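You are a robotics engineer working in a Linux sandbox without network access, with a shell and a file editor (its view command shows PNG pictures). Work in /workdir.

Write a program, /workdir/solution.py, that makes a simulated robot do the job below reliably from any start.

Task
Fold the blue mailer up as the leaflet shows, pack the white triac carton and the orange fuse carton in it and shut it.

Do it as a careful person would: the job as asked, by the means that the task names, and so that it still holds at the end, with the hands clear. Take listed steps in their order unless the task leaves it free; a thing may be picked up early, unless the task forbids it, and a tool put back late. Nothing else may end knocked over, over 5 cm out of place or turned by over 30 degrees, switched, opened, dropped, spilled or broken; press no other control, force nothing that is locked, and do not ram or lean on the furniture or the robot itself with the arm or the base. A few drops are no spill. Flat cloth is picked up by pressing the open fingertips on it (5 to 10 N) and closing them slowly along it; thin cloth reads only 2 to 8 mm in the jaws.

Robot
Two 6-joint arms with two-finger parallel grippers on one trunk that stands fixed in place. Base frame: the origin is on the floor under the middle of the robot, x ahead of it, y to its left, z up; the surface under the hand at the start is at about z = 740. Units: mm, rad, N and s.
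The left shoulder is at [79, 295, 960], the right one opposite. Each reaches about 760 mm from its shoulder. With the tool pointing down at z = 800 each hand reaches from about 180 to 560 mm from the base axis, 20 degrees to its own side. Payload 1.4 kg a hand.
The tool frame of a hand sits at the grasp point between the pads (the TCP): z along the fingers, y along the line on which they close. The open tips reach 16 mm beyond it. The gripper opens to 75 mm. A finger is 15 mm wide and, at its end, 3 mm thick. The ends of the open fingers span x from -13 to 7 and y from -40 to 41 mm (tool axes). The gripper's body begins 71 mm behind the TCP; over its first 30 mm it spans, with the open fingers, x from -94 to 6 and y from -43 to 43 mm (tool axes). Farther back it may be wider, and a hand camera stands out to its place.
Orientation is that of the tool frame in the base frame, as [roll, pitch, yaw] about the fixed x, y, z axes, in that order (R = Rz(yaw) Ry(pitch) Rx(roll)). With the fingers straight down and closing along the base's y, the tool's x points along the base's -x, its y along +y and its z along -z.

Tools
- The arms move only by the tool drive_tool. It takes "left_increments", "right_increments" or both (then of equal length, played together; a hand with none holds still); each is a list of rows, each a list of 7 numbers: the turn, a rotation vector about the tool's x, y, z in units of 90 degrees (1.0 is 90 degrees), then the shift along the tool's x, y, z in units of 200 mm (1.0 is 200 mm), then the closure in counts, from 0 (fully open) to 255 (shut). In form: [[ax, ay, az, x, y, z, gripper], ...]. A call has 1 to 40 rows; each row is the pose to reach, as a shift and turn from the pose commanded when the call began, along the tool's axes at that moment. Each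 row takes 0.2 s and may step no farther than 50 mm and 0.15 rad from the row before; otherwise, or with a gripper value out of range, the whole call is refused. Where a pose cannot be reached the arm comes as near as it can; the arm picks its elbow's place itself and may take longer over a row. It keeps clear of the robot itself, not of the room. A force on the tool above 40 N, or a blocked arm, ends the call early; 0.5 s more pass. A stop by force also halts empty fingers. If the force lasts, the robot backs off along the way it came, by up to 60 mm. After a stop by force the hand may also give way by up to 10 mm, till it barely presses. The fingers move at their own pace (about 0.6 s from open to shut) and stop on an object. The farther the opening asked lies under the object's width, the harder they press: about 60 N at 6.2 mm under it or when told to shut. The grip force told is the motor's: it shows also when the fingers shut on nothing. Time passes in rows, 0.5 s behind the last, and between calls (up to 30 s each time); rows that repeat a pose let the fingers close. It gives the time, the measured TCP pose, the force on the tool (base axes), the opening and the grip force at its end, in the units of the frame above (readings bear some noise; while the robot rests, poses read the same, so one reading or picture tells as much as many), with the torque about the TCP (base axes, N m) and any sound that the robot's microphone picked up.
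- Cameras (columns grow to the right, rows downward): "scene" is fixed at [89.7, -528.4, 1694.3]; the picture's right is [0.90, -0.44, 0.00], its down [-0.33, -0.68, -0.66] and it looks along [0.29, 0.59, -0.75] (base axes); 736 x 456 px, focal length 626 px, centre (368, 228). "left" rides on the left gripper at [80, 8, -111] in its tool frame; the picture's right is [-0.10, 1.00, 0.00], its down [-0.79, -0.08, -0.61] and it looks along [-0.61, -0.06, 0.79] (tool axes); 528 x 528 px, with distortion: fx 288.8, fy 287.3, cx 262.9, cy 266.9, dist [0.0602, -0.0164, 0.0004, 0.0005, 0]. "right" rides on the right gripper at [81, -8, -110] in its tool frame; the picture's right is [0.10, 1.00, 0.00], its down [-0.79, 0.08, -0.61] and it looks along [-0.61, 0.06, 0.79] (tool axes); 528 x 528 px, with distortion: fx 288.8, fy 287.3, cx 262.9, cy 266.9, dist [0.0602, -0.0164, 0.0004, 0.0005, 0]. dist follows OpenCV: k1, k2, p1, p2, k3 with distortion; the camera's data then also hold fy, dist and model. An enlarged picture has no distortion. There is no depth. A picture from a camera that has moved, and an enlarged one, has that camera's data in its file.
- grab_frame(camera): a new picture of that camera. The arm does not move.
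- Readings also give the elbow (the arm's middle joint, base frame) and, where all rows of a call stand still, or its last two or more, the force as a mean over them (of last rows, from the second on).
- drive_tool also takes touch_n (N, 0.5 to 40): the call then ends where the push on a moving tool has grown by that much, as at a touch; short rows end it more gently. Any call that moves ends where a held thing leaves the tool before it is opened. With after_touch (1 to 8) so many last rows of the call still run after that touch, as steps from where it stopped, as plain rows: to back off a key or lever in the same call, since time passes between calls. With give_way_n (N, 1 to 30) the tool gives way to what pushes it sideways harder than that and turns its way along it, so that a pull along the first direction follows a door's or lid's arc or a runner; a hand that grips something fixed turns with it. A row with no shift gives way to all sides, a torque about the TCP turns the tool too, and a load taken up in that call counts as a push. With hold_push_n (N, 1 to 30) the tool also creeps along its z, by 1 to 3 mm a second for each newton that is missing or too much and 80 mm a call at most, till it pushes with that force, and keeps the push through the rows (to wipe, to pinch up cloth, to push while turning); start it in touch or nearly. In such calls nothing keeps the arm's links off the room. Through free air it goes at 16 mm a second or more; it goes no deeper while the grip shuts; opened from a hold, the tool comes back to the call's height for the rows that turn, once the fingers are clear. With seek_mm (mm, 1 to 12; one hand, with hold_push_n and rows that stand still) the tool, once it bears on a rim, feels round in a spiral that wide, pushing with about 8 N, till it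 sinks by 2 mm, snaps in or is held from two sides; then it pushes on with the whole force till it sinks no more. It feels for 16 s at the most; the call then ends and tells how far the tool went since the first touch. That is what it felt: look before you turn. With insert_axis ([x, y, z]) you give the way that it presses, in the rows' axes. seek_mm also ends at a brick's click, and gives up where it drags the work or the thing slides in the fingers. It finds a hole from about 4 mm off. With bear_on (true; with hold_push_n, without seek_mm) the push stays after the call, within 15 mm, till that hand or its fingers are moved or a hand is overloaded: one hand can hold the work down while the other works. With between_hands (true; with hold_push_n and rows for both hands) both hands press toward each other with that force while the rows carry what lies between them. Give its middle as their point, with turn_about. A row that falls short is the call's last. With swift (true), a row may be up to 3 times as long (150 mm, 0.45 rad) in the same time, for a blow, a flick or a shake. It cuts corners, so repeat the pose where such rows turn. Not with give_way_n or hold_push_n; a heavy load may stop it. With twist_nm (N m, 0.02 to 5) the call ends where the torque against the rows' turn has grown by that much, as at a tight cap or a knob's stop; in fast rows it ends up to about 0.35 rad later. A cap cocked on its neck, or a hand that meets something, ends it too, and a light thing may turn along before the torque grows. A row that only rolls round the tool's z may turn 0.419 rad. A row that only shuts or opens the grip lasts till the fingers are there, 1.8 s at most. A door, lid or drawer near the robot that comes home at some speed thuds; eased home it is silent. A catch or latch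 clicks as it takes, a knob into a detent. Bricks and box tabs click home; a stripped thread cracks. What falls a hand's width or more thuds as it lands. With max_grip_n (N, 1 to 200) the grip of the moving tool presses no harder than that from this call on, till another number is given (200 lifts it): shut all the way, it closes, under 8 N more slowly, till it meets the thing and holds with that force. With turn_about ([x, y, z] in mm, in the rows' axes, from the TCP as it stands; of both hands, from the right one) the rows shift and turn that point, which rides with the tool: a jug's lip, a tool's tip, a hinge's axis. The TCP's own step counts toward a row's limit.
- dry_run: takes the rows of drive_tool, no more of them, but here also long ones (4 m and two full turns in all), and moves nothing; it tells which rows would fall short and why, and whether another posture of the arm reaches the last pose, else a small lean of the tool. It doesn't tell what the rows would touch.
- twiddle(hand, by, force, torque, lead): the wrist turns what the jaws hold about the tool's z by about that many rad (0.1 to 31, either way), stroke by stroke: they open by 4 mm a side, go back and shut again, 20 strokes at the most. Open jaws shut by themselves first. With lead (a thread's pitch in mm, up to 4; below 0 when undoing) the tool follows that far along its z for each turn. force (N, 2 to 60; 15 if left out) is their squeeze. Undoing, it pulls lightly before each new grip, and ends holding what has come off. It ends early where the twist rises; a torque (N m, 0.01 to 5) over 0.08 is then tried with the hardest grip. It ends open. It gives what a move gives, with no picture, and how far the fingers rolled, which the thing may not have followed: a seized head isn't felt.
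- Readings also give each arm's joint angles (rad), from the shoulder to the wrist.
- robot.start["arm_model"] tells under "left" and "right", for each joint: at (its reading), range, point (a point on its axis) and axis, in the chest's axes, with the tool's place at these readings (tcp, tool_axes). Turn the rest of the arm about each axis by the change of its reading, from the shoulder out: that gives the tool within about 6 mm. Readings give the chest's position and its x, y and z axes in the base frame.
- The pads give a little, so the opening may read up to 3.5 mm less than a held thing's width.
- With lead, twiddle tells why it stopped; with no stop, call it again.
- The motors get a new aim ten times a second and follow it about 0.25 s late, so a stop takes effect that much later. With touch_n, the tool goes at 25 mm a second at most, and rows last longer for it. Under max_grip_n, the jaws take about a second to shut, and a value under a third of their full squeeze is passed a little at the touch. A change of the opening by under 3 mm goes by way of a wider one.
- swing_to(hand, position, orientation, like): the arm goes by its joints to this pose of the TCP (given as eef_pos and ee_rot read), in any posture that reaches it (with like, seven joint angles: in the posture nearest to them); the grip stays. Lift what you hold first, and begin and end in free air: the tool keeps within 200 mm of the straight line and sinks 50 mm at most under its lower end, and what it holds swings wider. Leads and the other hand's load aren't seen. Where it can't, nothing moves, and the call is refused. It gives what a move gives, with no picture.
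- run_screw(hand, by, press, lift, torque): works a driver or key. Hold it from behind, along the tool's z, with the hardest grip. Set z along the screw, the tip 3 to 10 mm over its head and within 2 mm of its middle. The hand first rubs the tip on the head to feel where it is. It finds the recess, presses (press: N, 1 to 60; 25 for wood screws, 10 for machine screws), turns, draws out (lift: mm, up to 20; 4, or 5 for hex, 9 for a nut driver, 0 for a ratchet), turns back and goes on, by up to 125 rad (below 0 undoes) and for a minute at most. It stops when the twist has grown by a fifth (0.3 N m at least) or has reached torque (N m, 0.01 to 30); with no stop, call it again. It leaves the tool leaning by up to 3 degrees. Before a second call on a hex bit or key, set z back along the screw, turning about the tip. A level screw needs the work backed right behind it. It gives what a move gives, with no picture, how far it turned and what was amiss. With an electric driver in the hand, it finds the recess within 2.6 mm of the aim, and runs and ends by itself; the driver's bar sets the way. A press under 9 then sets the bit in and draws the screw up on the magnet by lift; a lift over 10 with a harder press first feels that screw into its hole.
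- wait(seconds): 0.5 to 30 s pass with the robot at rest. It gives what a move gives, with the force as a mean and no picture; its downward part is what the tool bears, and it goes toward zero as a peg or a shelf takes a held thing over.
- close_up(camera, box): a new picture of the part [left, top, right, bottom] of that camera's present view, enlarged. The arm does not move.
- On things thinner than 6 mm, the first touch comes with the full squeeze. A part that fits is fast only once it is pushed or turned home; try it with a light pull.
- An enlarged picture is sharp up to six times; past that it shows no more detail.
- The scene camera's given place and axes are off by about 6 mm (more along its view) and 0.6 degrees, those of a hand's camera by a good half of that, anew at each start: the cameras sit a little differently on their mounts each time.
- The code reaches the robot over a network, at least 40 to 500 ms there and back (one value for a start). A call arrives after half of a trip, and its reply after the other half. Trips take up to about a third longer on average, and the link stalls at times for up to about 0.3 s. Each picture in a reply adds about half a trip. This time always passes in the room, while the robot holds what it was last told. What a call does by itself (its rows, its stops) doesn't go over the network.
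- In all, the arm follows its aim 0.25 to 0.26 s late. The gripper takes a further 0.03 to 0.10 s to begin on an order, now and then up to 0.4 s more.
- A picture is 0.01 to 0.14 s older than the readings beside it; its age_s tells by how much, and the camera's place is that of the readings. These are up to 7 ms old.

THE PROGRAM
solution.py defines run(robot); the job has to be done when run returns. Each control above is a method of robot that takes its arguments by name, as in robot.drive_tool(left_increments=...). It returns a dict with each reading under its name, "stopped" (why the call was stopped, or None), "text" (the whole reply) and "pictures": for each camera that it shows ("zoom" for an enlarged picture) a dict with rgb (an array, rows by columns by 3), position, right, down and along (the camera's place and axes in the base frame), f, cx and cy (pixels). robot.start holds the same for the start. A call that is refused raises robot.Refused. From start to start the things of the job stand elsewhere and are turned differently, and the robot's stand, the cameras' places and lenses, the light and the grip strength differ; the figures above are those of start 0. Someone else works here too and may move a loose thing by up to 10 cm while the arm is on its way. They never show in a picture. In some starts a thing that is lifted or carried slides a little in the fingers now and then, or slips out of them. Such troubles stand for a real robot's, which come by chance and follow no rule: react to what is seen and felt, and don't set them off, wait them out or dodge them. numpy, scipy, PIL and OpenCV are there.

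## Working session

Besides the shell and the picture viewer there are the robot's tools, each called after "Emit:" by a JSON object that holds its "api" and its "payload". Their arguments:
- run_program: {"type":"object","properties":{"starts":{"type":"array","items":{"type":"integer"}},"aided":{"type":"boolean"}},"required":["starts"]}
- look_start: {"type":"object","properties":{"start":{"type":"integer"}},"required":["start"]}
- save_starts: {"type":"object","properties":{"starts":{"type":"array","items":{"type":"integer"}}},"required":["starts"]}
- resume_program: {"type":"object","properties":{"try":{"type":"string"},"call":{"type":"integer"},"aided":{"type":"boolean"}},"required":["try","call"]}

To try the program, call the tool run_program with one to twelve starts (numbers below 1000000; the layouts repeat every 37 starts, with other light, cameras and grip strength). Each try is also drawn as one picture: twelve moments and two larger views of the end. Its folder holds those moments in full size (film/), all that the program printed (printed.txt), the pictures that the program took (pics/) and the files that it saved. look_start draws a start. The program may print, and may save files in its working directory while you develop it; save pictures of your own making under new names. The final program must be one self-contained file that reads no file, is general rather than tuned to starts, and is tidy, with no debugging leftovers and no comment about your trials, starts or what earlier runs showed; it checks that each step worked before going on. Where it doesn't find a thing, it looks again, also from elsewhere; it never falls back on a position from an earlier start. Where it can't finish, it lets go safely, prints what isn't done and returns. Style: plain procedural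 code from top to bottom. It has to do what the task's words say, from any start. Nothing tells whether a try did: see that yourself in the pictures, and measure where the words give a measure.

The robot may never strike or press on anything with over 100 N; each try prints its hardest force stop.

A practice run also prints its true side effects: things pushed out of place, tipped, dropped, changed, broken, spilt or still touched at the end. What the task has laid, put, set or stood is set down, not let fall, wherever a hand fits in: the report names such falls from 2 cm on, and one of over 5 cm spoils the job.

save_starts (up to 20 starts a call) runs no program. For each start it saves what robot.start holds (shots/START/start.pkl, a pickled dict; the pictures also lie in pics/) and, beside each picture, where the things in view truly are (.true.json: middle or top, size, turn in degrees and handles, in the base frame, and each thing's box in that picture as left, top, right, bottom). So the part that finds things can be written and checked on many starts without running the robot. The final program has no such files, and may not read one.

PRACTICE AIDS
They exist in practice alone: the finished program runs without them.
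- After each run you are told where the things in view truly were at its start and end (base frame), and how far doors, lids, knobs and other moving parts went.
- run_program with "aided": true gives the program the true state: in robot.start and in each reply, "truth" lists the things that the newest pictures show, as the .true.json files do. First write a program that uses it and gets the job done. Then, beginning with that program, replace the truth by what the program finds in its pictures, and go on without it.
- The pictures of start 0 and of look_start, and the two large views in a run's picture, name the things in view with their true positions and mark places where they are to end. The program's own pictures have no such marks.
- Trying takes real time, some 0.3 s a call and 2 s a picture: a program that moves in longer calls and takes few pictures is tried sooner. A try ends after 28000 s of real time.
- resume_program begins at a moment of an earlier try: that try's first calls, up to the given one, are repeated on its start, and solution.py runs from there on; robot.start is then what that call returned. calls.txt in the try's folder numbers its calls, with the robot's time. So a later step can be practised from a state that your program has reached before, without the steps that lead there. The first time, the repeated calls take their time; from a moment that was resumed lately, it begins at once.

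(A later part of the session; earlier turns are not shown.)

```bash
cd /workdir; cat src/d_table.py src/e_lay.py
```

```text
# ------------------------------------------------------------------------------------------------ the table
def brightness_step(pics, along, across, axis):
    """The place along one axis of the base frame where the bright table top borders on the dark floor."""
    grid = table_grid(along, across) if axis == 0 else table_grid(across, along).swapaxes(0, 1)
    colours = np.hstack([colours_at(pic, grid) for pic in pics])
    light = np.where(blueness(colours) < 0.1, np.log(colours[..., 0] + 10), np.nan)
    rise = np.nansum(np.clip(light[4:] - light[:-4], -0.3, 0.3), axis=1)
    return along[2 + int(np.median(np.flatnonzero(rise > 0.9 * rise.max())))]


def find_table():
    """Measures the table's front edge and left end."""
    pics = {hand: [] for hand in HANDS}
    for hand, spots in (("left", ((400, 360), (340, 330))), ("right", ((280, -200), (330, -170)))):
        for x, y in spots:
            look_at(hand, x, y)
            pics[hand].append(shoot(hand))
        rest(hand)
    front = brightness_step(pics["right"], np.arange(150, 450, 2), np.arange(-350, 50, 4), 0)
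    state["table"] = front, brightness_step(pics["left"], np.arange(600, 200, -2), np.arange(front, front + 250, 4), 1)


MAP_X, MAP_Y = np.arange(150, 800, 3), np.arange(-480, 200, 3)
MAP = table_grid(MAP_X, MAP_Y)


def bare_table(pics):
    """Which cells of the map one of the pictures shows as bare table."""
    top = (MAP[..., 0] > state["table"][0] + 5) & (MAP[..., 0] < state["table"][0] + 430)
    bare = np.zeros(top.shape, bool)
    for pic in pics:
        colours = colours_at(pic, MAP)
        logs = np.log(colours + 10)
        tint = logs - logs.mean(-1, keepdims=True)
        tint -= np.median(tint[top & (blueness(colours) < 0.1)], axis=0)
        bare |= (np.linalg.norm(tint, axis=-1) < 0.07) & (np.hypot(*np.gradient(logs[..., 1])) < 0.09)
    return top & (cv2.medianBlur(np.uint8(bare), 3) > 0)


# ------------------------------------------------------------------------------------------------ seeing the cartons
CARTONS = {"white": (37.5, 24.0), "orange": (33.0, 22.0)}  # half length and half width
CARTON_HEIGHT = 18.0
# A carton's top as blocks (left, right, low, high) with what each adds to the brightness in blue light:
# the rim, the label, the bar code's ground, its bars, its digits and two lines of print.
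FACES = {
    "white": [(-37.5, 37.5, -24, 24, 0.45), (-33.3, 33.3, -20.7, 20.7, -0.1), (-27, 27.3, -18, -0.7, 0.15),
              (-23, 23.7, -13.7, -2.2, -0.55), (-15, 15.5, -17.5, -14.7, -0.4),
              (-29.7, 4.2, 11.5, 16.2, -0.38), (8, 28.5, 11.5, 16.2, -0.38), (-29.7, -6.7, 4, 8.7, -0.38)],
    "orange": [(-33, 33, -22, 22, -0.35), (-29.3, 29.3, -19, 19, 0.7), (-24.3, 24, -16.7, -0.7, 0.15),
               (-20.7, 20, -12.7, -2, -0.55), (-14, 14.5, -16, -13.2, -0.4),
               (-26.5, 25, 11, 16.2, -0.35), (-26.5, -15.5, 3, 8.2, -0.3), (-9.2, 11.7, 3, 8.2, -0.35)],
}


def on_carton(name, points, margin=0.0):
    """Which points, given in the carton's frame, lie within its outline."""
    return np.all(np.abs(points[..., :2]) < np.add(CARTONS[name], margin), axis=-1)


def carton_face(name, points):
    x, y = points[..., 0], points[..., 1]
    return sum(light * np.prod([(1 + np.tanh(d / 1.9)) / 2 for d in (x - left, right - x, y - low, high - y)], axis=0)
               for left, right, low, high, light in FACES[name])


def likeness(image, pattern, mask):
    """The correlation of a pattern with each part of an image that has gaps; -1 where too little of it is seen."""
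    seen, image = np.float64(~np.isnan(image)), np.nan_to_num(np.float64(image))
    count, a, aa, b, bb, ab = (cv2.filter2D(u, -1, v * mask, borderType=cv2.BORDER_CONSTANT) for u, v in (
        (seen, 1.0), (image, 1.0), (image ** 2, 1.0), (seen, pattern), (seen, pattern ** 2), (image, pattern)))
    spread = np.abs((aa * count - a * a + 9 * count ** 2) * (bb * count - b * b))
    return np.where(count > 0.8 * mask.sum(), (ab * count - a * b) / np.sqrt(spread + 1e-6), -1)


def carton_pose(v):
    """The pose of a carton from its x, y and heading, then its height and two tilts if it has come to lie on something."""
    x, y, heading, height, pitch, roll = (*v, 0, 0, 0)[:6]
    return frame((x, y, TABLE + height), rz(heading) @ ry(pitch) @ rx(roll))


def fit_carton(name, place, grid, colours, eye):
    """Refines a carton's place on a top view from `eye`. Gives the share of the pattern that is left unexplained,
    and the place."""
    def on_top(v, points):
        points, source = at(inv(carton_pose(v)), points), at(inv(carton_pose(v)), eye)
        return source + (points - source) * (CARTON_HEIGHT - source[2]) / (points[..., 2:] - source[2])

    for _ in range(len(place) - 1):
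        part = on_carton(name, on_top(place, grid), 1.5) & ~np.isnan(colours[..., 2])
        blue, points = colours[part][:, 2], grid[part]
        if len(blue) < 500:
            return 1.0, place
        shading = np.c_[points[:, :2] - place[:2], np.ones(len(blue))]
        blue = blue - shading @ np.linalg.lstsq(shading, blue, rcond=None)[0]

        def misses(v):
            terms = np.c_[carton_face(name, on_top(v, points)), shading]
            return (terms @ np.linalg.lstsq(terms, blue, rcond=None)[0] - blue) / (blue.std() + 1e-6)

        fit = least_squares(misses, place, max_nfev=15)
        place = fit.x
    rim = colours[part & ~on_carton(name, on_top(place, grid), -2)]
    tint = np.median(blueness(rim)) if len(rim) else 0.0
    return (np.mean(fit.fun ** 2) if (tint < -0.2) == (name == "orange") else 1.0), place


def find_carton(pic, name, centre, reach):
    """The pose of a carton that the picture shows within reach of a point, or None."""
    fine, near = np.arange(-reach - 45, reach + 45, 1.5), np.arange(-45, 46, 3)
    grid = table_grid(centre[0] + fine, centre[1] + fine, CARTON_HEIGHT)
    colours = cv2.GaussianBlur(colours_at(pic, grid), (5, 5), 0.9)
    headings = np.arange(0, 360, 8)
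    scores = np.array([likeness(colours[::2, ::2, 2], carton_face(name, points), on_carton(name, points, 1.5))
                       for points in (table_grid(near, near) @ rz(heading) for heading in headings)])
    fits, eye = [(1.0, None)], pic["pose"][:3, 3]
    while len(fits) < 4 and scores.max() > 0.45:
        k, i, j = np.unravel_index(scores.argmax(), scores.shape)
        scores[:, max(i - 8, 0):i + 8, max(j - 8, 0):j + 8] = -1
        misfit, place = fit_carton(name, np.array([*grid[2 * i, 2 * j, :2], headings[k]]), grid, colours, eye)
        if misfit > 0.25 and min(fit[0] for fit in fits) > 0.25:
            less, propped = fit_carton(name, np.r_[place, 0, 0, 0], grid, colours, eye)
            if less < min(0.55 * misfit, 0.3) and -5 < propped[3] < 45:
                misfit, place = less, propped
        fits.append((misfit, place))
    misfit, place = min(fits, key=lambda fit: fit[0])
    return carton_pose(place) if misfit < 0.5 else None


# ------------------------------------------------------------------------------------------------ handling the cartons
# The right hand does all of this. It grips a carton across its width, a little toward the camera's end.
HAND_CORNERS = np.array([(x, y, -63) for x in (-95, 7) for y in (-43, 43)] + [(110, 0, -120), (-44, 0, -200)])
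OPEN_HAND = np.vstack([*fingers(75), along_edges(HAND_CORNERS[[0, 1, 3, 2, 4, 5]], 10)[0]])
SURVEY_SPOTS = ((340, -170), (500, -130), (600, -230), (330, -320), (430, -60), (600, -80), (480, -330))
GRIP_OFFSET = 7.0


def survey(names):
    """Looks the table over till these cartons are found. Gives the pictures."""
    pics, missing = [], set(names)
    for k, (x, y) in enumerate(SURVEY_SPOTS * 2):
        if k > 3 and not missing:
            return pics
        if y > -100 and state["angles"]:
            continue
        look_at("right", x, y, 330 if k < len(SURVEY_SPOTS) else 280)
        pics.append(shoot("right"))
        for name in list(missing):
            T = find_carton(pics[-1], name, (x + 30, y), 250)
            if T is not None:
                state["cartons"][name] = T
                missing.remove(name)
    if missing:
        raise RuntimeError("the %s carton was not found" % missing.pop())
    return pics


def clear_of_box(T, box):
    """Whether the open hand keeps clear of a box that stands there, and of its upright lid."""
    x, y, z = at(inv(box) @ T, OPEN_HAND).T
    return not np.any((abs(x) < 103) & (abs(y) < 66) & (z < 70) | (abs(x) < 150) & (abs(y - 65) < 35) & (z > 50))


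def grasp_on(carton, leans, tilts, box):
    """The first pose with one of these leans and sideways tilts that grips a carton lying there and keeps clear of
    the box, or None."""
    for tilt in tilts:
        for lean in leans:
            grasp = frame((-GRIP_OFFSET, 0, 6 + abs(tilt) / 8), rx(tilt) @ DOWN @ ry(-lean)) @ frame(-TIP)
            options = [carton @ frame(R=rz(end)) @ grasp for end in (0, 180)]
            for T in sorted(options, key=lambda T: abs(joints_for("right", T)[0][5])):
                if (reachable("right", T, 0.06) and reachable("right", above(T, 40))
                        and np.all(at(T, HAND_CORNERS)[:, ::2] > (190, TABLE + 30))
                        and (box is None or all(clear_of_box(above(T, height), box) for height in (0, 45)))):
                    return T
    return None


def any_grasp(carton):
    return grasp_on(carton, (15, 25, 5, -10, 35, -25), (0, 5, -5, 9, -9), state["mailer"] if state["angles"] else None)


def packing_grasp(carton, box):
    return grasp_on(carton, (24, 30, 18), (0,), box)


def pulling_pose(carton):
    """Shut fingertips on the near half of a carton's top, leaning back as far as the reach demands."""
    ahead = unit((carton[:3, 3] - FOOT["right"]) * (1, 1, 0))
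    for lean in range(20, 58, 4):
        R = axes(sin(lean) * ahead - cos(lean) * UP, np.cross(ahead, UP))
        T = frame(at(carton, (0, 0, CARTON_HEIGHT + 1)) - 9 * ahead - R @ TIP, R)
        if reachable("right", above(T, 25), 0.06):
            break
    return T


def hover(name, choose):
    """Goes to just above a carton and looks again, till it lies where the hand expects it. Gives the pose that
    `choose` makes of its place, or None."""
    for _ in range(4):
        before = state["cartons"][name]
        T = choose(before)
        if T is None:
            return None
        rise("right", 80)
        for view in (above(backed_off(T, 55), 10), above(frame(T[:3, 3], axes(-UP, T[:3, 0])), 70)):
            travel("right", view, gap=75)
            seen = find_carton(shoot("right"), name, before[:2, 3], 120)
            if seen is not None:
                break
        else:
            return None
        state["cartons"][name] = seen
        U = choose(seen)
        if U is not None and rows_needed(T, U, 15, 0.2) == 1:
            return U
    return None


def holds(name):
    return abs(read_gap("right") - 2 * CARTONS[name][1] + 1) < 5 and state["reply"]["right_finger_force"] > 8


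def carry(name, *stops):
    """Takes the held carton from stop to stop. Tells whether it is still held at the end."""
    for T in stops:
        if holds(name):
            travel("right", T, speed=120, dwell=0)
    return holds(name)


def take(name, T):
    """Lowers the open hand to the pose T and grips the carton there. If a finger lands on something, it tries once
    more with a narrower opening."""
    for gap in (state["gap"]["right"], 2 * CARTONS[name][1] + 11):
        go("right", (above(T, 30), NO_FORCE, gap), above(T, 8), speed=90, dwell=2)
        if at(true_pose("right"), TIP)[2] < at(T, TIP)[2] + 13:
            go("right", T, speed=90, dwell=2)
            grip("right", 0, 6, max_grip_n=25)
            break
        go("right", above(T, 25), speed=90)
    return holds(name)


def pick_up(name, choose):
    """Lifts a carton just clear of the things on the table. Gives the tool's pose in its frame, or None."""
    T = hover(name, choose)
    if T is None:
        return None
    take(name, T)
    go("right", above(T, 40), speed=90)
    if holds(name):
        return inv(state["cartons"][name]) @ T
    grip("right", 75, max_grip_n=200)
    return None


def set_down(name, T):
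    """Lowers the held carton till it bears, with the tool near the pose T, and lets go."""
    if holds(name):
        go("right", above(T, 8), (T, (0, 0, -2.5)), speed=50, dwell=2)
    grip("right", 2 * CARTONS[name][1] + 9, 3, max_grip_n=200)
    T = state["aim"]["right"]
    go("right", above(T, 4), above(T, 30), speed=70)


# ------------------------------------------------------------------------------------------------ laying out the work
def working_place():
    """Where both hands reach all of the mailer, its flap is clear of the leaflet at the back of the table, and the
    fingers that work on its rims miss the table's edges."""
    front, left = state["table"]
    x = min((x for x in range(340, 420) if 143 < x - front < 160 or 50 < x - front < 100), default=412,
            key=lambda x: abs(x - 378))
    y = min((y for y in range(100, 150) if 170 < left - y < 209 or left - y > 249), default=100,
            key=lambda y: abs(y - 124 + (x - 378) / 4))
    return planar((x, y, -88))


def drag_path(goal, steps):
    start, way = planar_values(state["mailer"]), planar_values(goal) - planar_values(state["mailer"])
    way[2] = (way[2] + 180) % 360 - 180
    return [planar(start + t * way) for t in np.linspace(0, 1, steps + 1)]


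def needed_for_folding(goal):
    """The cells of the map that the blank sweeps on its way, and those where a carton would hinder the hands."""
    swept = np.any([panel_at(at(inv(T), MAP)) > 0 for T in drag_path(goal, 12)[2:]], axis=0)
    x, y = np.moveaxis(at(inv(goal), MAP)[..., :2], -1, 0)
    return swept, (x < 215) | ((x < 320) & (np.abs(y) < 95))


def room(blocked):
    """Each cell's distance from the nearest blocked one."""
    return 3 * cv2.distanceTransform(np.uint8(~blocked), cv2.DIST_L2, 5)


def cell_of(points):
    index = np.round((np.asarray(points)[..., :2] - MAP[0, 0, :2]) / 3).astype(int)
    return tuple(np.moveaxis(np.clip(index, 0, np.array(MAP.shape[:2]) - 1), -1, 0))


def free_places(name, space, allowed=True):
    """Places with room for a carton and for the open fingers beside it; first those that are near, roomy and
    lengthwise to the arm."""
    length, width = CARTONS[name]
    footprint = np.array([(x, y) for x in np.linspace(-length, length, 7) for y in np.linspace(-width, width, 5)]
                         + [(x, y) for x in (-15, 0, 15) for y in (-35, 35)])
    spots, headings = MAP[::3, ::3, :2][(allowed & (space > 30))[::3, ::3]], np.arange(0, 360, 15)
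    clear = np.array([space[cell_of(spots[:, None] + footprint @ rz(-heading)[:2, :2])].min(1) for heading in headings])
    radial = np.degrees(np.arctan2(*(spots - FOOT["right"][:2]).T[::-1]))
    cost = (np.linalg.norm(spots - state["cartons"][name][:2, 3], axis=1) - 8 * np.minimum(clear, 24)
            + 80 * np.abs(sin(headings[:, None] - radial)))
    for k, i in np.argwhere(clear > 11)[np.argsort(cost[clear > 11])]:
        yield planar((*spots[i], headings[k]))


def park(name, blocked, goal):
    """Carries a carton to a spot from which it can be packed; if this grip reaches none, to one for a better grip."""
    hold = pick_up(name, any_grasp)
    if hold is None:
        return

    def can_set_down(place):
        return reachable("right", above(place @ hold, 40), 0.08) and (not state["angles"] or clear_of_box(place @ hold, goal))

    def can_pack(place):
        return all(packing_grasp(place @ frame(off), goal) is not None for off in 12 * np.r_[np.eye(3)[:2], -np.eye(3)[:2]])

    swept, hindering = needed_for_folding(goal)
    good = chain(*(free_places(name, room(blocked | swept), allowed) for allowed in (room(hindering) > 12, True)))
    place = next(chain(filter(can_pack, filter(can_set_down, good)),
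                       filter(can_set_down, free_places(name, room(blocked)))), state["cartons"][name])
    carry(name, above(place @ hold, 40))
    set_down(name, place @ hold)


def pull_closer(name, space):
    """Slides a carton that is too far off to be gripped toward the arm, with the fingertips on its top."""
    T = hover(name, pulling_pose)
    if T is None:
        return
    start, spots = state["cartons"][name][:3, 3], MAP[::3, ::3].reshape(-1, 3)
    reach = np.linalg.norm(spots[:, :2] - FOOT["right"][:2], axis=1)
    tightest = space[cell_of(np.linspace(start, spots, 20)[4:])].min(0)
    cost = 0.3 * np.linalg.norm(spots - start, axis=1) + np.maximum(reach - 505, 0) - 6 * np.minimum(tightest, 40)
    spot = spots[np.where(reach < np.linalg.norm(start[:2] - FOOT["right"][:2]) - 30, cost, np.inf).argmin()]
    U, press = frame(spot - start) @ T, -4 * UP
    pull = press + 1.2 * state["mailer"][:3, :3].T @ unit(spot - start)
    go("right", above(T, 12), gap=0, dwell=3)
    go("right", (T, press), (T, pull), (U, pull), (U, press), speed=50)
    go("right", above(U, 30))


def clear_cartons(names, goal):
    """Sees to it that these cartons lie where they can be gripped for packing, and out of the way of the folding."""
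    swept, hindering = needed_for_folding(goal)

    def is_amiss(name, choosy):
        T = state["cartons"][name]
        if state["angles"]:
            return packing_grasp(T, goal) is None
        return (on_carton(name, at(inv(T), MAP[swept]), 6 * choosy).any()
                or choosy and (hindering[cell_of(T[:3, 3])] or packing_grasp(T, goal) is None))

    moved = []
    while len(moved) < 12:
        bare, cartons = bare_table(survey(names)), {name: state["cartons"][name] for name in names}
        covers = {name: on_carton(name, at(inv(T), MAP), 8) for name, T in cartons.items()}
        amiss = [name for name in names if is_amiss(name, moved.count(name) < 4)]
        if not amiss:
            return
        name = min(amiss, key=lambda name: cartons[name][0, 3])
        moved.append(name)
        blocked = (~bare | np.any(list(covers.values()), axis=0)) & ~on_carton(name, at(inv(cartons[name]), MAP), 16)
        if any_grasp(cartons[name]) is None:
            pull_closer(name, room(blocked))
        else:
            park(name, blocked, goal)
    raise RuntimeError("the cartons could not be put where they can be gripped")


def beside_ear(hand, place, clear=0, height=0):
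    """Shut fingertips on the table at the end of a back ear, as upright as the reach allows."""
    tip = at(place, (OUT[hand] * (144.5 + clear), 76, height))
    ahead = (tip - FOOT[hand]) * (1, 1, 0)
    lean = np.interp(np.linalg.norm(ahead), [430, 640], [0, 30])
    R = axes(sin(lean) * unit(ahead) - cos(lean) * UP - 0.1 * OUT[hand] * place[:3, 0], -place[:3, 1])
    return frame(tip + 5 * sin(lean) * UP - R @ TIP, R)


def drag_blank(goal):
    """Slides the flat blank to its working place, held lightly between the fingertips of both hands."""
    start = state["mailer"]

    def holding(hand, place, way=NO_FORCE):
        force = -2 * OUT[hand] * place[:3, 0] - 2 * UP + np.asarray(way)
        return beside_ear(hand, place), start[:3, :3].T @ force

    for hand in HANDS:
        rise(hand)
        travel(hand, beside_ear(hand, start, 12, 60), gap=0, dwell=0)
    move({hand: [beside_ear(hand, start, 12, 10)] for hand in HANDS})
    move({hand: [(beside_ear(hand, start, 12), -2 * UP), holding(hand, start)] for hand in HANDS}, speed=25, dwell=2)
    spots = {hand: (OUT[hand] * 144.5, at(in_mailer(hand), TIP)[1], 0) for hand in HANDS}
    ways = {hand: at(goal, spot) - at(start, spot) for hand, spot in spots.items()}
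    pushes = {hand: 0.7 * unit(way) for hand, way in ways.items()}
    path = drag_path(goal, int(max(map(np.linalg.norm, ways.values())) / 9) + 1)[1:]
    move({hand: [holding(hand, T, pushes[hand]) for T in path] for hand in HANDS}, speed=50, dwell=2)
    for _ in range(4):
        lacks = {hand: spots[hand] - at(inv(goal) @ true_pose(hand), TIP) for hand in HANDS}
        lacks = {hand: ((lacks["left"][0] + lacks["right"][0]) / 2, lack[1], 0) for hand, lack in lacks.items()}
        if np.abs(list(lacks.values())).max() < 2.5:
            break
        pushes = {hand: pushes[hand] + 0.15 * goal[:3, :3] @ lacks[hand] for hand in HANDS}
        move({hand: [holding(hand, goal, pushes[hand])] for hand in HANDS}, speed=30, dwell=3)
    move({hand: [beside_ear(hand, goal, 8, 2), beside_ear(hand, goal, 12, 50)] for hand in HANDS}, speed=80)
    state["mailer"] = goal
    rest("right")


def lies_at(goal, slack=1.0):
    return np.all(np.abs(planar_values(inv(goal) @ state["mailer"])) < slack * np.array([7, 4, 2.5]))


def lay_out():
    """Calibrates the arms on the blank, makes room for it and brings it to its working place."""
    rest("right")
    calibrate(4)
    find_table()
    goal = working_place()
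    clear_cartons(CARTONS, goal)
    rest("right")
    calibrate(0)
    for slack in (1, 1, 1, 1.2, 1.5, 1.8, 2.2):
        if lies_at(goal, slack):
            calibrate(6)
            if lies_at(goal, slack + 0.2):
                return True
        drag_blank(goal)
        calibrate(0)
    raise RuntimeError("the flat mailer could not be brought to its working place")
```

```bash
cd /workdir; cat src/c_vis.py src/z_dbg.py src/z_exp.py
```

```text
# ------------------------------------------------------------------------------------------------ pictures
def camera_pose(pic):
    U, _, V = np.linalg.svd(np.array([pic["right"], pic["down"], pic["along"]], float).T)
    return frame(pic["position"], U @ V)


def project(pic, points):
    """Pixels of points given in the camera's own frame."""
    z = np.maximum(points[..., 2], 1.0)
    x, y = points[..., 0] / z, points[..., 1] / z
    k1, k2, p1, p2, _ = pic["dist"]
    r2 = np.minimum(x * x + y * y, 3.0)
    k = 1 + r2 * (k1 + k2 * r2)
    x, y = x * k + 2 * p1 * x * y + p2 * (r2 + 2 * x * x), y * k + 2 * p2 * x * y + p1 * (r2 + 2 * y * y)
    return np.stack([pic["f"] * x + pic["cx"], pic["fy"] * y + pic["cy"]], -1)


def shoot(hand):
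    """A picture from a hand's camera, with the camera's true pose and a smoothed copy that is NaN behind the gripper."""
    pic = dict(state["robot"].grab_frame(camera=hand)["pictures"][hand])
    mount = true_mount(hand, state["error"][hand])
    hidden = np.zeros(pic["rgb"].shape[:2], np.uint8)
    for points in fingers(read_gap(hand)):
        cv2.fillConvexPoly(hidden, cv2.convexHull(project(pic, at(inv(mount), points)).astype(np.int32)), 1)
    hidden[int(project(pic, at(inv(mount), (-95, 0, -60)))[1]):] = 1
    pic["image"] = cv2.GaussianBlur(pic["rgb"].astype(np.float32), (0, 0), 0.6)
    pic["image"][cv2.dilate(hidden, np.ones((9, 9), np.uint8)) > 0] = np.nan
    pic["pose"], pic["hand"] = true_pose(hand) @ mount, hand
    pic["other hand"], pic["other gap"] = true_pose(other(hand)), read_gap(other(hand))
    return pic


def sample(image, uv):
    return cv2.remap(image, uv[..., 0].astype(np.float32), uv[..., 1].astype(np.float32), cv2.INTER_LINEAR,
                     borderMode=cv2.BORDER_CONSTANT, borderValue=(np.nan,) * 4)


def colours_at(pic, points):
    """The picture's colours at a grid of points in the base frame; NaN where it doesn't show them."""
    local = at(inv(pic["pose"]), points)
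    return sample(pic["image"], np.where(local[..., 2:] > 20, project(pic, local), -9))


def table_grid(x, y, height=0.0):
    return np.stack(np.broadcast_arrays(np.asarray(x, float)[:, None], y, TABLE + height), -1)


def blueness(colours):
    return (colours[..., 2] - colours[..., 0]) / (colours[..., 2] + colours[..., 0] + 20)


def viewing(eye, target, edge):
    """The tool pose that has the camera at `eye`, on the side `edge` of the fingers, and the target well clear of
    them in the picture. All in the base frame."""
    R = axes(np.subtract(target, eye), edge) @ ry(16)
    return frame(eye - R @ (80, 0, -111), R)


def edge_lines(pic, seen, points, ways, outward):
    """Pixels of edge points and the picture's normals there, on the side that `outward` points to."""
    uv = project(pic, at(seen, points))
    t = project(pic, at(seen, points + 0.5 * ways)) - uv
    n = unit(np.stack([t[:, 1], -t[:, 0]], -1) + 1e-9)
    out = project(pic, at(seen, points + 0.5 * outward)) - uv
    return uv, n * np.where(np.sum(n * out, -1) < 0, -1, 1)[:, None]


def best_offsets(score, offsets):
    """Place and height of each row's peak."""
    score = np.nan_to_num(score)
    rows, i = np.arange(len(score)), np.clip(score.argmax(1), 1, score.shape[1] - 2)
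    a, b, c = score[rows, i - 1], score[rows, i], score[rows, i + 1]
    return offsets[i] + (offsets[1] - offsets[0]) * np.clip(0.5 * (a - c) / np.minimum(a - 2 * b + c, -1e-6), -1, 1), b


# ------------------------------------------------------------------------------------------------ the flat blank
def find_blank(pic):
    """The place on the table where the blank's shape best matches the blue in the picture."""
    x, y, near = np.arange(100, 900, 6), np.arange(-500, 600, 6), np.arange(-330, 331, 6)
    blue = blueness(colours_at(pic, table_grid(x, y)))
    vote = np.float32(blue > 0.18) - np.float32(blue < 0.1)
    best = (-np.inf, None)
    for heading in range(-180, 180, 6):
        inside = np.uint8(panel_at(table_grid(near, near) @ rz(heading)) > 0)
        shape = 2.0 * inside - cv2.dilate(inside, np.ones((13, 13), np.uint8))
        score = cv2.filter2D(vote, -1, shape, borderType=cv2.BORDER_CONSTANT)
        i, j = np.unravel_index(score.argmax(), score.shape)
        best = max(best, (score[i, j], (x[i], y[j], heading)))
    return planar(best[1])


def fit_blank(pic, seen):
    """Refines the flat blank's pose in the camera's frame. Gives it with its information matrix, or None."""
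    for reach in (40, 30, 20, 12, 8, 5, 4, 3):
        uv, n = edge_lines(pic, seen, BLANK_POINTS, np.cross(UP, BLANK_NORMALS), BLANK_NORMALS)
        s = np.arange(-reach - 3, reach + 3.1, 0.5)
        c = sample(pic["image"], uv[:, None] + n[:, None] * s[:, None])
        excess, light, blue = c[..., 2] - c[..., 0], c.max(-1), blueness(c)
        score = ((excess[:, 5:-7] - excess[:, 7:-5]) * (blue[:, :-12] > 0.12) * (blue[:, 12:] < 0.1)
                 * (light[:, 12:] > 0.6 * light[:, :-12]) * np.exp(-(s[6:-6] / reach) ** 2 / 2))
        offset, height = best_offsets(score, s[6:-6])
        ok = (height > 5) & (at(seen, BLANK_POINTS)[:, 2] > 20)
        if ok.sum() < 30:
            return None
        goal = (uv + n * offset[:, None])[ok]

        def misses(v):
            across = np.sum((project(pic, at(twist(v) @ seen, BLANK_POINTS[ok])) - goal) * n[ok], -1)
            return np.r_[across, v[:3] * reach / 300]

        fit = least_squares(misses, np.zeros(6), loss="cauchy", f_scale=max(0.5, reach / 8),
                            x_scale=[1, 1, 1, 0.005, 0.005, 0.005])
        seen = twist(fit.x) @ seen
    good = np.abs(fit.fun[:-3]) < 1
    return (seen, fit.jac.T @ fit.jac) if good.sum() > 80 and good.mean() > 0.75 else None


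def fit_mount(pics):
    """How far the camera lies off its given place, from the outline of the open fingers in its pictures."""
    pic, mount = pics[0], state["mount"][pics[0]["hand"]]
    points, ways, outward = [], [], []
    for s in (-1, 1):
        for line, out in (([(7, 23.3, -52), (7, 7.0, -13), (7, 1.8, 16)], (0, s, 0)),
                          ([(7, 1.8, 15.8), (7, 0.8, 15.8)], (0, 0, 1)),
                          ([(7, 0.8, 16), (-4, 0, 16), (-20, 0.4, -1), (-43, 2.2, -25)], (0, -s, 0))):
            p, way = along_edges((np.array(line) + (0, 37.5, 0)) * (1, s, 1), 0.6 if out[2] else 2.5, False)
            points, ways, outward = points + [p], ways + [way], outward + [np.tile(out, (len(p), 1))]
    points, ways, outward = np.vstack(points), np.vstack(ways), np.vstack(outward)
    image = np.percentile([p["rgb"].max(-1) for p in pics], 80, axis=0)
    image = cv2.GaussianBlur(np.minimum(image, np.percentile(image[150:260], 30)).astype(np.float32), (0, 0), 0.7)
    shift = np.zeros(3)
    for reach in (20, 14, 8, 4, 3):
        uv, n = edge_lines(pic, inv(frame(shift) @ mount), points, ways, outward)
        s = np.arange(-reach - 1, reach + 1.1, 0.5)
        c = sample(image, uv[:, None] + n[:, None] * s[:, None])
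        offset, height = best_offsets(c[:, 4:] - c[:, :-4], s[2:-2])
        ok = height > 0.4 * np.median(height)
        goal = (uv + n * offset[:, None])[ok]
        shift = least_squares(
            lambda v: np.sum((project(pic, at(inv(frame(v) @ mount), points[ok])) - goal) * n[ok], -1),
            shift, loss="cauchy", f_scale=max(0.5, reach / 8)).x
    return shift


# ------------------------------------------------------------------------------------------------ calibration
def solve_errors():
    """Fits both arms' errors and the blank's places to all the views so far. Gives each view's misfit."""
    views, n = state["views"], len(ERROR_MEAN)

    def unpack(v):
        return {"left": v[:n], "right": v[n:2 * n]}, [planar(place) for place in v[2 * n:].reshape(-1, 3)]

    def misses(v):
        (errors, places), out = unpack(v), []
        mounts = {hand: true_mount(hand, errors[hand]) for hand in HANDS}
        for view in views:
            hand = view["hand"]
            D = inv(bent_pose(hand, view["joints"], errors[hand]) @ mounts[hand]) @ places[view["place"]] @ inv(view["seen"])
            out.append(view["weight"] @ np.r_[D[:3, 3], rotvec(D[:3, :3])])
        for hand in HANDS:
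            out.append((errors[hand] - ERROR_MEAN) / ERROR_SPREAD)
            if hand in state["camera shift"]:
                out.append((errors[hand][11:14] - state["camera shift"][hand]) / 0.25)
        return np.concatenate(out)

    start = np.concatenate([state["error"][hand] for hand in HANDS] + [planar_values(T) for T in state["places"]])
    fit = least_squares(misses, start, loss="soft_l1", f_scale=2, max_nfev=12)
    motors = {hand: motor_joints(hand, state["aim"][hand])[0] for hand in HANDS}
    state["error"], state["places"] = unpack(fit.x)
    state["aim"] = {hand: bent_pose(hand, q + droop(hand, q), state["error"][hand]) for hand, q in motors.items()}
    state["mailer"] = state["places"][-1]
    for view in views:
        error = state["error"][view["hand"]]
        view["pose"] = bent_pose(view["hand"], view["joints"], error) @ true_mount(view["hand"], error)
    return np.linalg.norm(fit.fun[:6 * len(views)].reshape(-1, 6), axis=1)


def view_blank(hand):
    """Adds a view of the blank at its latest place to the calibration. Tells whether the blank was seen."""
    pic = shoot(hand)
    fit = fit_blank(pic, inv(pic["pose"]) @ state["mailer"]) or fit_blank(pic, inv(pic["pose"]) @ find_blank(pic))
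    if fit:
        seen, information = fit
        spread = np.linalg.inv(information) * 0.3 ** 2 + np.diag([0.35] * 3 + [0.0015] * 3) ** 2
        place = len(state["places"]) - 1
        if all(view["place"] != place for view in state["views"]):
            state["mailer"] = state["places"][place] = planar(planar_values(pic["pose"] @ seen))
        state["views"].append(dict(pic, joints=bent_joints(hand), seen=seen, place=place,
                                   weight=np.linalg.cholesky(np.linalg.inv(spread)).T))
    return bool(fit)


def rise(hand, height=110):
    lack = TABLE + height - at(state["aim"][hand], TIP)[2]
    if lack > 0:
        go(hand, above(state["aim"][hand], lack), speed=200, dwell=0)


def rest(hand):
    """Takes a hand up and out to its side."""
    rise(hand)
    travel(hand, frame((260, -420 * OUT[hand], 920), DOWN), gap=75)


def look_at(hand, x, y, distance=330):
    """Takes a hand to where its camera looks at a spot of the table, as steeply as the arm allows."""
    rise(hand)
    target = np.array([x, y, TABLE])
    ahead = unit((target - FOOT[hand]) * (1, 1, 0))
    for slope in range(16, 70, 3):
        T = viewing(target + distance * (cos(slope) * UP - sin(slope) * ahead), target, -ahead)
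        if reachable(hand, T, 0.1):
            break
    travel(hand, T, gap=75)


def overview(hand):
    """Looks over the table from high up, at one spot after another, till the blank is seen."""
    for x, y in ((420, 120), (380, 0), (380, 240), (520, 120), (300, 120)):
        look_at(hand, x, y)
        if view_blank(hand):
            return
    raise RuntimeError("the flat mailer was not found")


def random_view(hand):
    """A pose over the blank, with a chance lean and roll, that shows the blank and that the hand can go to."""
    rng = state["random"]
    while True:
        tip = at(state["mailer"], rng.uniform((-200, -120, 70), (200, 120, 150)))
        lean = rng.normal(0, 25, 2)
        T = frame(tip, rx(lean[0]) @ ry(lean[1]) @ rz(rng.uniform(-110, 110)) @ DOWN)
        camera = inv(state["mailer"]) @ T @ state["mount"][hand]
        ray = camera[:3, :3] @ unit((0, -0.35, 1))
        x, y, _ = camera[:3, 3] - ray * camera[2, 3] / min(ray[2], -0.01)
        if (np.hypot(*lean) < 50 and ray[2] < -0.4 and abs(x) < 130 and abs(y - 30) < 110
                and tip[0] > 230 and at(T, (-44, 0, -166))[0] > 260
                and all(reachable(hand, between(state["aim"][hand], T, t), 0.08) for t in np.linspace(1, 0.2, 9))):
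            return T


def calibrate(count):
    """Finds the blank anew and takes so many more views of it with each hand."""
    for _ in range(3):
        state["places"].append(state["mailer"])
        first = len(state["views"])
        for hand in HANDS:
            overview(hand)
            solve_errors()
            for _ in range(count):
                go(hand, random_view(hand), speed=200, dwell=2)
                view_blank(hand)
            if hand not in state["camera shift"] or count > 5:
                state["camera shift"][hand] = fit_mount([view for view in state["views"] if view["hand"] == hand])
            rest(hand)
        misfit = solve_errors()[first:]
        if len(misfit) > count + 1 and np.percentile(misfit, 85) < 8:
            return
        del state["views"][first:], state["places"][-1]
    raise RuntimeError("the views of the flat mailer do not agree")


def begin(robot):
    state.update(robot=robot, reply=robot.start, mailer=planar((400, 120, -90)), angles={}, views=[], places=[],
                 cartons={}, inside={}, clicks=0, adrift=set(), random=np.random.default_rng(1))
    state["camera shift"] = {}
    state["mount"] = {hand: inv(read_pose(hand)) @ camera_pose(robot.start["pictures"][hand]) for hand in HANDS}
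    state["error"] = {hand: ERROR_MEAN.copy() for hand in HANDS}
    state["command"] = {hand: read_pose(hand) for hand in HANDS}
    state["way"] = {hand: np.zeros(6) for hand in HANDS}
    state["force"] = {hand: np.zeros(3) for hand in HANDS}
    state["gap"] = {hand: 75.0 for hand in HANDS}
    state["aim"] = {hand: true_pose(hand) for hand in HANDS}


# ======== development hooks
import pickle, sys, os, time
from PIL import Image
np.set_printoptions(precision=1,suppress=True,linewidth=200)
OFF=[0];TRU={};SHOTS=[0];VERBOSE=[True];LASTTRUTH=[[]]
def callno(): return state['robot']._n-1+OFF[0]
def truth(n,r=None): return next((t for t in (r or {}).get('truth',LASTTRUTH[0]) if t['name']==n),None)
def tname(n): return n[12:].replace(' wall','').replace('wall ','').replace('lid wing','wing').replace('tuck ','')
def short(n): return n.replace('left ','L').replace('right ','R').replace(' ear','E')
TANG={}
def changes(r):
    out=[]
    for t in sorted(r.get('truth',[]),key=lambda t:t['name']):
        if 'now' in t and 'mailer' in t['name']:
            n=tname(t['name']);TANG[n]=t['now']
            if abs(t['now']-TRU.get(n,0))>1.5: out.append('%s=%.0f'%(short(n),t['now']));TRU[n]=t['now']
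        elif t['name']=='blue mailer' or 'carton' in t['name']:
            v=np.array([*t['centre'],t['yaw'],t['tilt']]);TANG[t['name']]=v
            if t['name'] not in TRU or np.abs(v-TRU[t['name']]).max()>1.5: out.append('%s%s'%(t['name'].split()[0],v.astype(int).tolist()));TRU[t['name']]=v
    return ' '.join(out)
def felt(hand):
    q = joints_for(hand, read_pose(hand))[0]
    lag = joints_for(hand, state["command"][hand])[0] - q - state["way"][hand] * STICTION
    give = levers(hand, q) / STIFFNESS[:, None]
    return state["mailer"][:3, :3].T @ np.linalg.lstsq(give / STICTION[:, None], lag / STICTION, rcond=None)[0]
def where():
    f=sys._getframe(2)
    while f.f_code.co_name in ('go','move','_move','grip','send','<lambda>','shoot','travel','rise'): f=f.f_back
    return '%s:%d'%(f.f_code.co_name,f.f_lineno)
class Spy:
    def __init__(s,robot): s.r=robot;s.start=robot.start;s.Refused=robot.Refused;s.tag=''
    @property
    def _n(s): return s.r._n
    def __getattr__(s,name):
        def call(**k):
            r=getattr(s.r,name)(**k)
            if 'truth' in r: LASTTRUTH[0]=r['truth']
            ex=[l for l in r['text'].split('\n') if l.startswith(('heard','stopped')) or 'short by' in l or 'leant' in l]
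            if ex: print('   NOTE #%d'%callno(),[e[:150] for e in ex])
            if name=='grab_frame':
                c=changes(r)
                if c: print('      ',c)
            return r
        return call
_move=move;_grip=grip;_shoot=shoot
def tell(hands):
    s='%s #%d'%(where(),callno())
    for h in hands:
        Mi=inv(state['mailer']);tip=at(Mi@true_pose(h),TIP);aim=at(Mi@state['aim'][h],TIP)
        s+=' %s %s off %s F %s g%.1f/%.0f'%(h[0],np.round(tip).astype(int),np.round(tip-aim).astype(int),np.round(felt(h)).astype(int),read_gap(h),state['reply'][h+'_finger_force'])
    c=changes(state['reply'])
    if VERBOSE[0] is True or (VERBOSE[0] and s.split(':')[0] in VERBOSE[0]): print(s,c)
    elif c: print('      ',c)
def move(paths,*a,**k):
    ok=_move(paths,*a,**k);tell(paths);return ok
def grip(hand,*a,**k):
    ok=_grip(hand,*a,**k);tell([hand]);return ok
def shoot(hand):
    pic=_shoot(hand);SHOTS[0]+=1
    d={k:v for k,v in pic.items() if k!='image'};d['hidden']=np.packbits(np.isnan(pic['image'][...,0]))
    d.update(truth=LASTTRUTH[0],tang=dict(TANG),mailer=state['mailer'],angles=dict(state['angles']),where=where(),call=callno(),joints=bent_joints(hand),table=state.get('table'),offset=state.get('offset'))
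    pickle.dump(d,open('shot%03d.pkl'%callno(),'wb'));return pic
def save(tag):
    if tag=='laid': mark_offset()
    state['call']=callno();state['tang']=dict(TANG)
    slim={k:v for k,v in state.items() if k not in('robot',)}
    if tag not in ('cal',): slim['views']=[]
    pickle.dump(slim,open('state_%s.pkl'%tag,'wb'));print('SAVED',tag,'call',callno(),'t',state['reply']['time_s'])
def load(robot,path):
    state.update(pickle.load(open('/workdir/runs/'+path,'rb')));state.setdefault('clicks',0);state.setdefault('adrift',set());state['robot']=Spy(robot);OFF[0]=state.get('call',0);TANG.update(state.get('tang',{}))
def peek():
    return state['robot'].grab_frame(camera='scene')
NS=[0]
def snap(tag,P=(0,0,30),half=170):
    p=peek()['pictures']['scene'];c=at(inv(camera_pose(p))@state['mailer'],P);uv=c[:2]/c[2]*p['f']+(p['cx'],p['cy']);w=half*p['f']/c[2]
    r=state['robot'].close_up(camera='scene',box=[int(uv[0]-w*1.6),int(uv[1]-w),int(uv[0]+w*1.6),int(uv[1]+w)]);NS[0]+=1
    im=r['pictures']['zoom']['rgb'];Image.fromarray(np.clip(im*min(2,200/np.percentile(im,90)),0,255).astype(np.uint8)).save('s%02d_%s.png'%(NS[0],tag))
_measure=measure
def measure(pic,folded):
    before=planar_values(state['mailer']);ok=_measure(pic,folded)
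    s='  MEASURE #%d %s %s moved %s %s'%(callno(),pic['hand'][0],ok,planar_values(state['mailer'])-before,{short(n):round(state['angles'].get(n,0)) for n in folded})
    if state.get('offset') is not None and 'blue mailer' in TANG:
        s+=' err %s'%planar_values(inv(state['offset']@planar(TANG['blue mailer'][[0,1,3]]))@state['mailer'])
    print(s);return ok
_ear_angle=ear_angle
def ear_angle(pic,hand,wall):
    a=_ear_angle(pic,hand,wall);print('  EAR',hand,wall,a,TANG.get(hand+' '+wall+' ear'));return a
def mark_offset():
    if 'truth' not in peek(): return
    state['offset']=state['mailer']@inv(planar(TANG['blue mailer'][[0,1,3]]))
import builtins
LOG=[None]
def print(*a,**k):
    s=' '.join(map(str,a))
    if LOG[0] is None: LOG[0]=open('log.txt','w')
    LOG[0].write(s+'\n');LOG[0].flush()
    if s.startswith(('Not done','The mailer','!')): builtins.print(s)
_run=run;_pack=pack;_close=close_box
def pack(): save('box');_pack();save('packed')
def run(robot): _run(Spy(robot))
```

```bash
cd /workdir; for d in runs/073_start* runs/072_start*; do echo $d; grep -E "^(hold_top|press_down)" $d/log.txt | tail -3 | cut -c1-140; grep "   est" $d/log.txt | sed -n '1p;$p'; done
```

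```text
runs/073_start37
hold_top:1802 #484 r [89 -2 74] off [ 1 -2  0] F [0 0 0] g0.0/45 
press_down:1379 #485 r [88 -1 69] off [ 1 -1 -1] F [0 0 0] g0.0/45 
press_down:1380 #486 r [91 -3 61] off [ 4 -3 -3] F [  0   0 -15] g0.0/45 
      est [  4.   1.  92. 115.  36.   0.] [90.3 -2.7 60.5]
      est [ 71.  70.  83. 117.  36.  -1.] [90.3 -2.8 60.4]
runs/073_start45
press_down:1380 #115 l [ 6 84  0] off [-4 -8 -4] F [  0   0 -24] g0.0/43 
press_down:1379 #131 l [-68  29  17] off [-2 -1  2] F [ 1  0 -2] g0.0/43 
press_down:1380 #132 l [-70  25   2] off [-4 -5 -2] F [  1   0 -25] g0.0/43 blue[378, 128, 741, -90, 0]
runs/073_start51
hold_top:1802 #435 r [89 -1 73] off [ 1 -1 -1] F [0 0 0] g0.0/41 
press_down:1379 #436 r [87  1 69] off [ 0  1 -1] F [0 0 0] g0.0/41 
press_down:1380 #437 r [89 -3 61] off [ 2 -3 -3] F [  0   0 -15] g0.0/41 
      est [  4.   1.  93. 114.  37.   0.] [88.3 -3.5 60.5]
      est [ 66.  67.  84. 114.  34.  -0.] [88.3 -3.6 60.5]
runs/073_start53
hold_top:1802 #481 r [89 -1 73] off [ 1 -1 -1] F [0 0 0] g0.0/37 
press_down:1379 #482 r [87 -1 69] off [ 0 -1 -1] F [1 0 1] g0.0/38 
press_down:1380 #483 r [88 -6 59] off [ 1 -6 -5] F [  1   0 -15] g0.0/38 
      est [  4.  -1.  93. 115.  37.   0.] [88.2 -6.6 59.1]
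      est [ 61.  68.  81. 114.  32.   5.] [88.3 -6.8 59.1]
runs/073_start75
hold_top:1802 #420 r [87 -1 74] off [-1 -1  0] F [1 0 1] g0.0/43 
press_down:1379 #421 r [88 -2 67] off [-1 -2 -3] F [1 0 1] g0.0/43 
press_down:1380 #422 r [89 -4 61] off [ 0 -4 -3] F [  1   0 -15] g0.0/43 
      est [  4.  -0.  93. 115.  37.   0.] [88.4 -4.9 60.9]
      est [ 66.  70.  83. 114.  34.   2.] [88.2 -5.1 60.8]
runs/073_start76
hold_top:1802 #373 r [88  0 73] off [ 0  0 -1] F [0 0 0] g0.0/39 
press_down:1379 #374 r [87  1 69] off [-1  1 -1] F [1 0 1] g0.0/40 
press_down:1380 #375 r [89 -3 61] off [ 1 -3 -3] F [  0   0 -16] g0.0/39 
      est [  4.   2.  90. 116.  37.   0.] [87.7 -4.4 61. ]
      est [ 66.  68.  83. 116.  34.   0.] [87.7 -4.5 61. ]
runs/073_start80
hold_top:1802 #464 r [90 -2 73] off [ 2 -2 -1] F [0 0 0] g0.0/38 
press_down:1379 #465 r [87 -1 70] off [ 0 -1  0] F [0 0 0] g0.0/39 
press_down:1380 #466 r [88 -5 61] off [ 2 -5 -3] F [  0   0 -15] g0.0/38 
      est [  4.   1.  92. 115.  36.   0.] [87.9 -5.4 61.2]
      est [ 71.  67.  82. 119.  37.  -2.] [87.8 -5.4 61.2]
runs/073_start81
hold_top:1802 #454 r [88 -1 77] off [ 0 -1  3] F [0 0 0] g0.0/38 
press_down:1379 #455 r [88  0 72] off [-1  0  2] F [0 0 0] g0.0/38 
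press_down:1380 #456 r [94 -6 58] off [ 6 -6 -6] F [  0   0 -15] g0.0/38 
      est [  4.   1.  92. 115.  36.   0.] [130.5 -40.2   0.1]
      est [ 71.  72.  82. 116.  35.   0.] [130.4 -39.9  -0. ]
runs/073_start83
hold_top:1802 #404 r [88  0 73] off [ 0  0 -1] F [0 0 0] g0.0/38 
press_down:1379 #405 r [88  0 70] off [0 0 0] F [0 0 0] g0.0/37 
press_down:1380 #406 r [91 -4 60] off [ 3 -4 -4] F [  0   0 -16] g0.0/38 
      est [  4.   3.  90. 115.  36.   0.] [91.  -4.4 59.8]
      est [ 71.  70.  82. 116.  36.  -0.] [91.1 -4.4 59.8]
runs/073_start84
hold_top:1802 #431 r [88 -2 74] off [ 0 -2  0] F [0 0 0] g0.0/42 
press_down:1379 #432 r [89 -2 69] off [ 1 -2 -1] F [0 0 0] g0.0/42 
press_down:1380 #433 r [91 -3 60] off [ 3 -3 -4] F [  0   0 -15] g0.0/42 
      est [  4.   0.  94. 113.  36.   0.] [90.2 -3.7 60.1]
      est [ 71.  74.  83. 112.  33.   1.] [90.1 -3.7 60.2]
runs/073_start85
hold_top:1802 #427 r [89 -1 73] off [ 1 -1 -1] F [ 0  0 -1] g0.0/42 
press_down:1379 #428 r [87  0 70] off [-1  0  0] F [0 0 0] g0.0/42 
press_down:1380 #429 r [91 -1 62] off [ 3 -1 -2] F [  0   0 -15] g0.0/42 RbackE=91
      est [  4.  -0.  94. 113.  36.   0.] [89.7 -0.2 61.7]
      est [ 71.  73.  84. 113.  33.   1.] [89.3  0.  61.6]
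runs/073_start93
hold_top:1802 #431 r [89  0 74] off [1 0 0] F [0 0 0] g0.0/36 
press_down:1379 #432 r [87  2 71] off [0 2 1] F [0 0 0] g0.0/36 
press_down:1380 #433 r [88 -3 60] off [ 1 -3 -4] F [  1   0 -15] g0.0/36 Router=90
      est [  4.  -0.  93. 114.  37.   0.] [88.3 -3.6 60.3]
      est [ 66.  70.  79. 119.  35.   6.] [88.3 -3.7 60.4]
runs/072_start37
runs/072_start40
hold_top:1763 #418 r [87  0 72] off [-1  0 -2] F [1 0 1] g0.0/37 
press_down:1340 #419 r [89 -1 69] off [ 0 -1 -1] F [0 0 1] g0.0/37 
press_down:1341 #420 r [89 -6 60] off [ 1 -6 -4] F [  1   0 -14] g0.0/37 
      est [  4.   3.  90. 117.  37.   0.] [89.9 -5.9 60.5]
      est [ 71.  69.  82. 119.  37.   0.] [89.9 -6.  60.5]
runs/072_start41
hold_top:1763 #439 r [88 -1 74] off [ 0 -1  0] F [0 0 0] g0.0/44 
press_down:1340 #440 r [87  1 72] off [-1  1  2] F [0 0 0] g0.0/44 
press_down:1341 #441 r [90 -3 62] off [ 2 -3 -2] F [  0   0 -15] g0.0/44 
      est [  4.   1.  92. 116.  36.   0.] [89.4 -3.4 61.8]
      est [ 71.  72.  83. 114.  34.  -1.] [89.2 -3.4 61.7]
runs/072_start42
hold_top:1763 #440 r [89 -2 73] off [ 1 -2 -1] F [0 0 0] g0.0/45 
press_down:1340 #441 r [87 -1 69] off [ 0 -1 -1] F [0 0 1] g0.0/45 
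press_down:1341 #442 r [88 -2 62] off [ 1 -2 -2] F [  0   0 -15] g0.0/45 
      est [  4.   3.  91. 115.  36.   0.] [88.1 -2.2 62.1]
      est [ 71.  68.  81. 120.  37.   0.] [87.9 -2.2 62.1]
runs/072_start45
press_down:1341 #133 l [-70  23   2] off [-4 -7 -2] F [  1   0 -25] g0.0/43 
press_down:1340 #165 l [-68  18  13] off [ 2 -1  0] F [-1 -1  2] g0.0/43 back=88
press_down:1341 #166 l [-67  10  -1] off [ -5 -12  -5] F [  2   1 -27] g0.0/42 blue[367, 131, 741, -87, 0]
runs/072_start49
hold_top:1763 #441 r [89 -2 75] off [ 1 -2  1] F [0 0 0] g0.0/39 
press_down:1340 #442 r [88 -1 70] off [ 1 -1  0] F [0 0 0] g0.0/39 
press_down:1341 #443 r [90 -2 61] off [ 3 -2 -3] F [  0   0 -14] g0.0/39 
      est [  4.   1.  91. 117.  37.   0.] [89.7 -2.3 61.2]
      est [ 66.  68.  86. 114.  32.  -2.] [89.6 -2.4 61.2]
runs/072_start50
hold_top:1763 #427 r [88 -2 74] off [ 0 -2  0] F [0 0 0] g0.0/38 
press_down:1340 #428 r [87  0 69] off [ 0  0 -1] F [1 0 1] g0.0/37 
press_down:1341 #429 r [90 -1 62] off [ 2 -1 -2] F [  0   0 -15] g0.0/37 
      est [  4.   3.  91. 115.  36.   0.] [89.1 -1.7 61.3]
      est [ 71.  74.  81. 116.  35.   2.] [89.1 -1.7 61.3]
runs/072_start51
press_down:1341 #188 l [-67  23   0] off [-1 -7 -4] F [  0   0 -24] g0.0/42 blue[392, 118, 742, -89, 0] front=79
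press_down:1340 #220 l [-70  18  11] off [ 0 -1 -2] F [ 0  0 -1] g0.0/42 back=88
press_down:1341 #221 l [-66   9  -4] off [ -4 -13  -8] F [  1   1 -25] g0.0/42 blue[388, 118, 741, -88, 0]
runs/072_start52
hold_top:1763 #465 r [88 -2 73] off [ 0 -2 -1] F [1 0 1] g0.0/44 
press_down:1340 #466 r [88 -1 67] off [-1 -1 -3] F [1 0 1] g0.0/44 
press_down:1341 #467 r [90 -5 60] off [ 1 -5 -4] F [  1   0 -14] g0.0/44 
      est [  4.  -2.  95. 115.  37.   0.] [89.7 -5.2 60.3]
      est [ 75.  70.  78. 119.  34.  -1.] [89.4 -5.2 60.3]
runs/072_start53
press_down:1341 #211 l [-70  27   3] off [-4 -3  0] F [  1   0 -26] g0.0/40 blue[388, 132, 742, -87, 0] front=79
press_down:1340 #245 l [-69  18  11] off [ 1 -1 -1] F [0 0 1] g0.0/41 back=88
press_down:1341 #246 l [-68  12  -2] off [ -6 -10  -6] F [  2   1 -27] g0.0/41 blue[397, 139, 741, -86, 0]
runs/072_start54
hold_top:1763 #431 r [88 -1 74] off [ 0 -1  0] F [0 0 0] g0.0/40 
press_down:1340 #432 r [87 -1 70] off [-1 -1  0] F [1 0 1] g0.0/40 
press_down:1341 #433 r [91 -4 60] off [ 2 -4 -4] F [  0   0 -15] g0.0/40 
      est [  4.   2.  91. 115.  37.   0.] [89.6 -3.8 60.1]
      est [ 71.  69.  81. 120.  37.   0.] [89.6 -3.9 60.1]
runs/072_start55
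hold_top:1763 #448 r [88 -2 75] off [ 0 -2  1] F [0 0 0] g0.0/45 
press_down:1340 #449 r [87  0 71] off [-1  0  1] F [1 0 0] g0.0/45 
press_down:1341 #450 r [90 -2 61] off [ 3 -2 -3] F [  0   0 -15] g0.0/45 
      est [  4.   3.  91. 115.  36.   0.] [90.  -2.4 61.3]
      est [ 71.  68.  83. 117.  37.  -2.] [89.8 -2.4 61.3]
```

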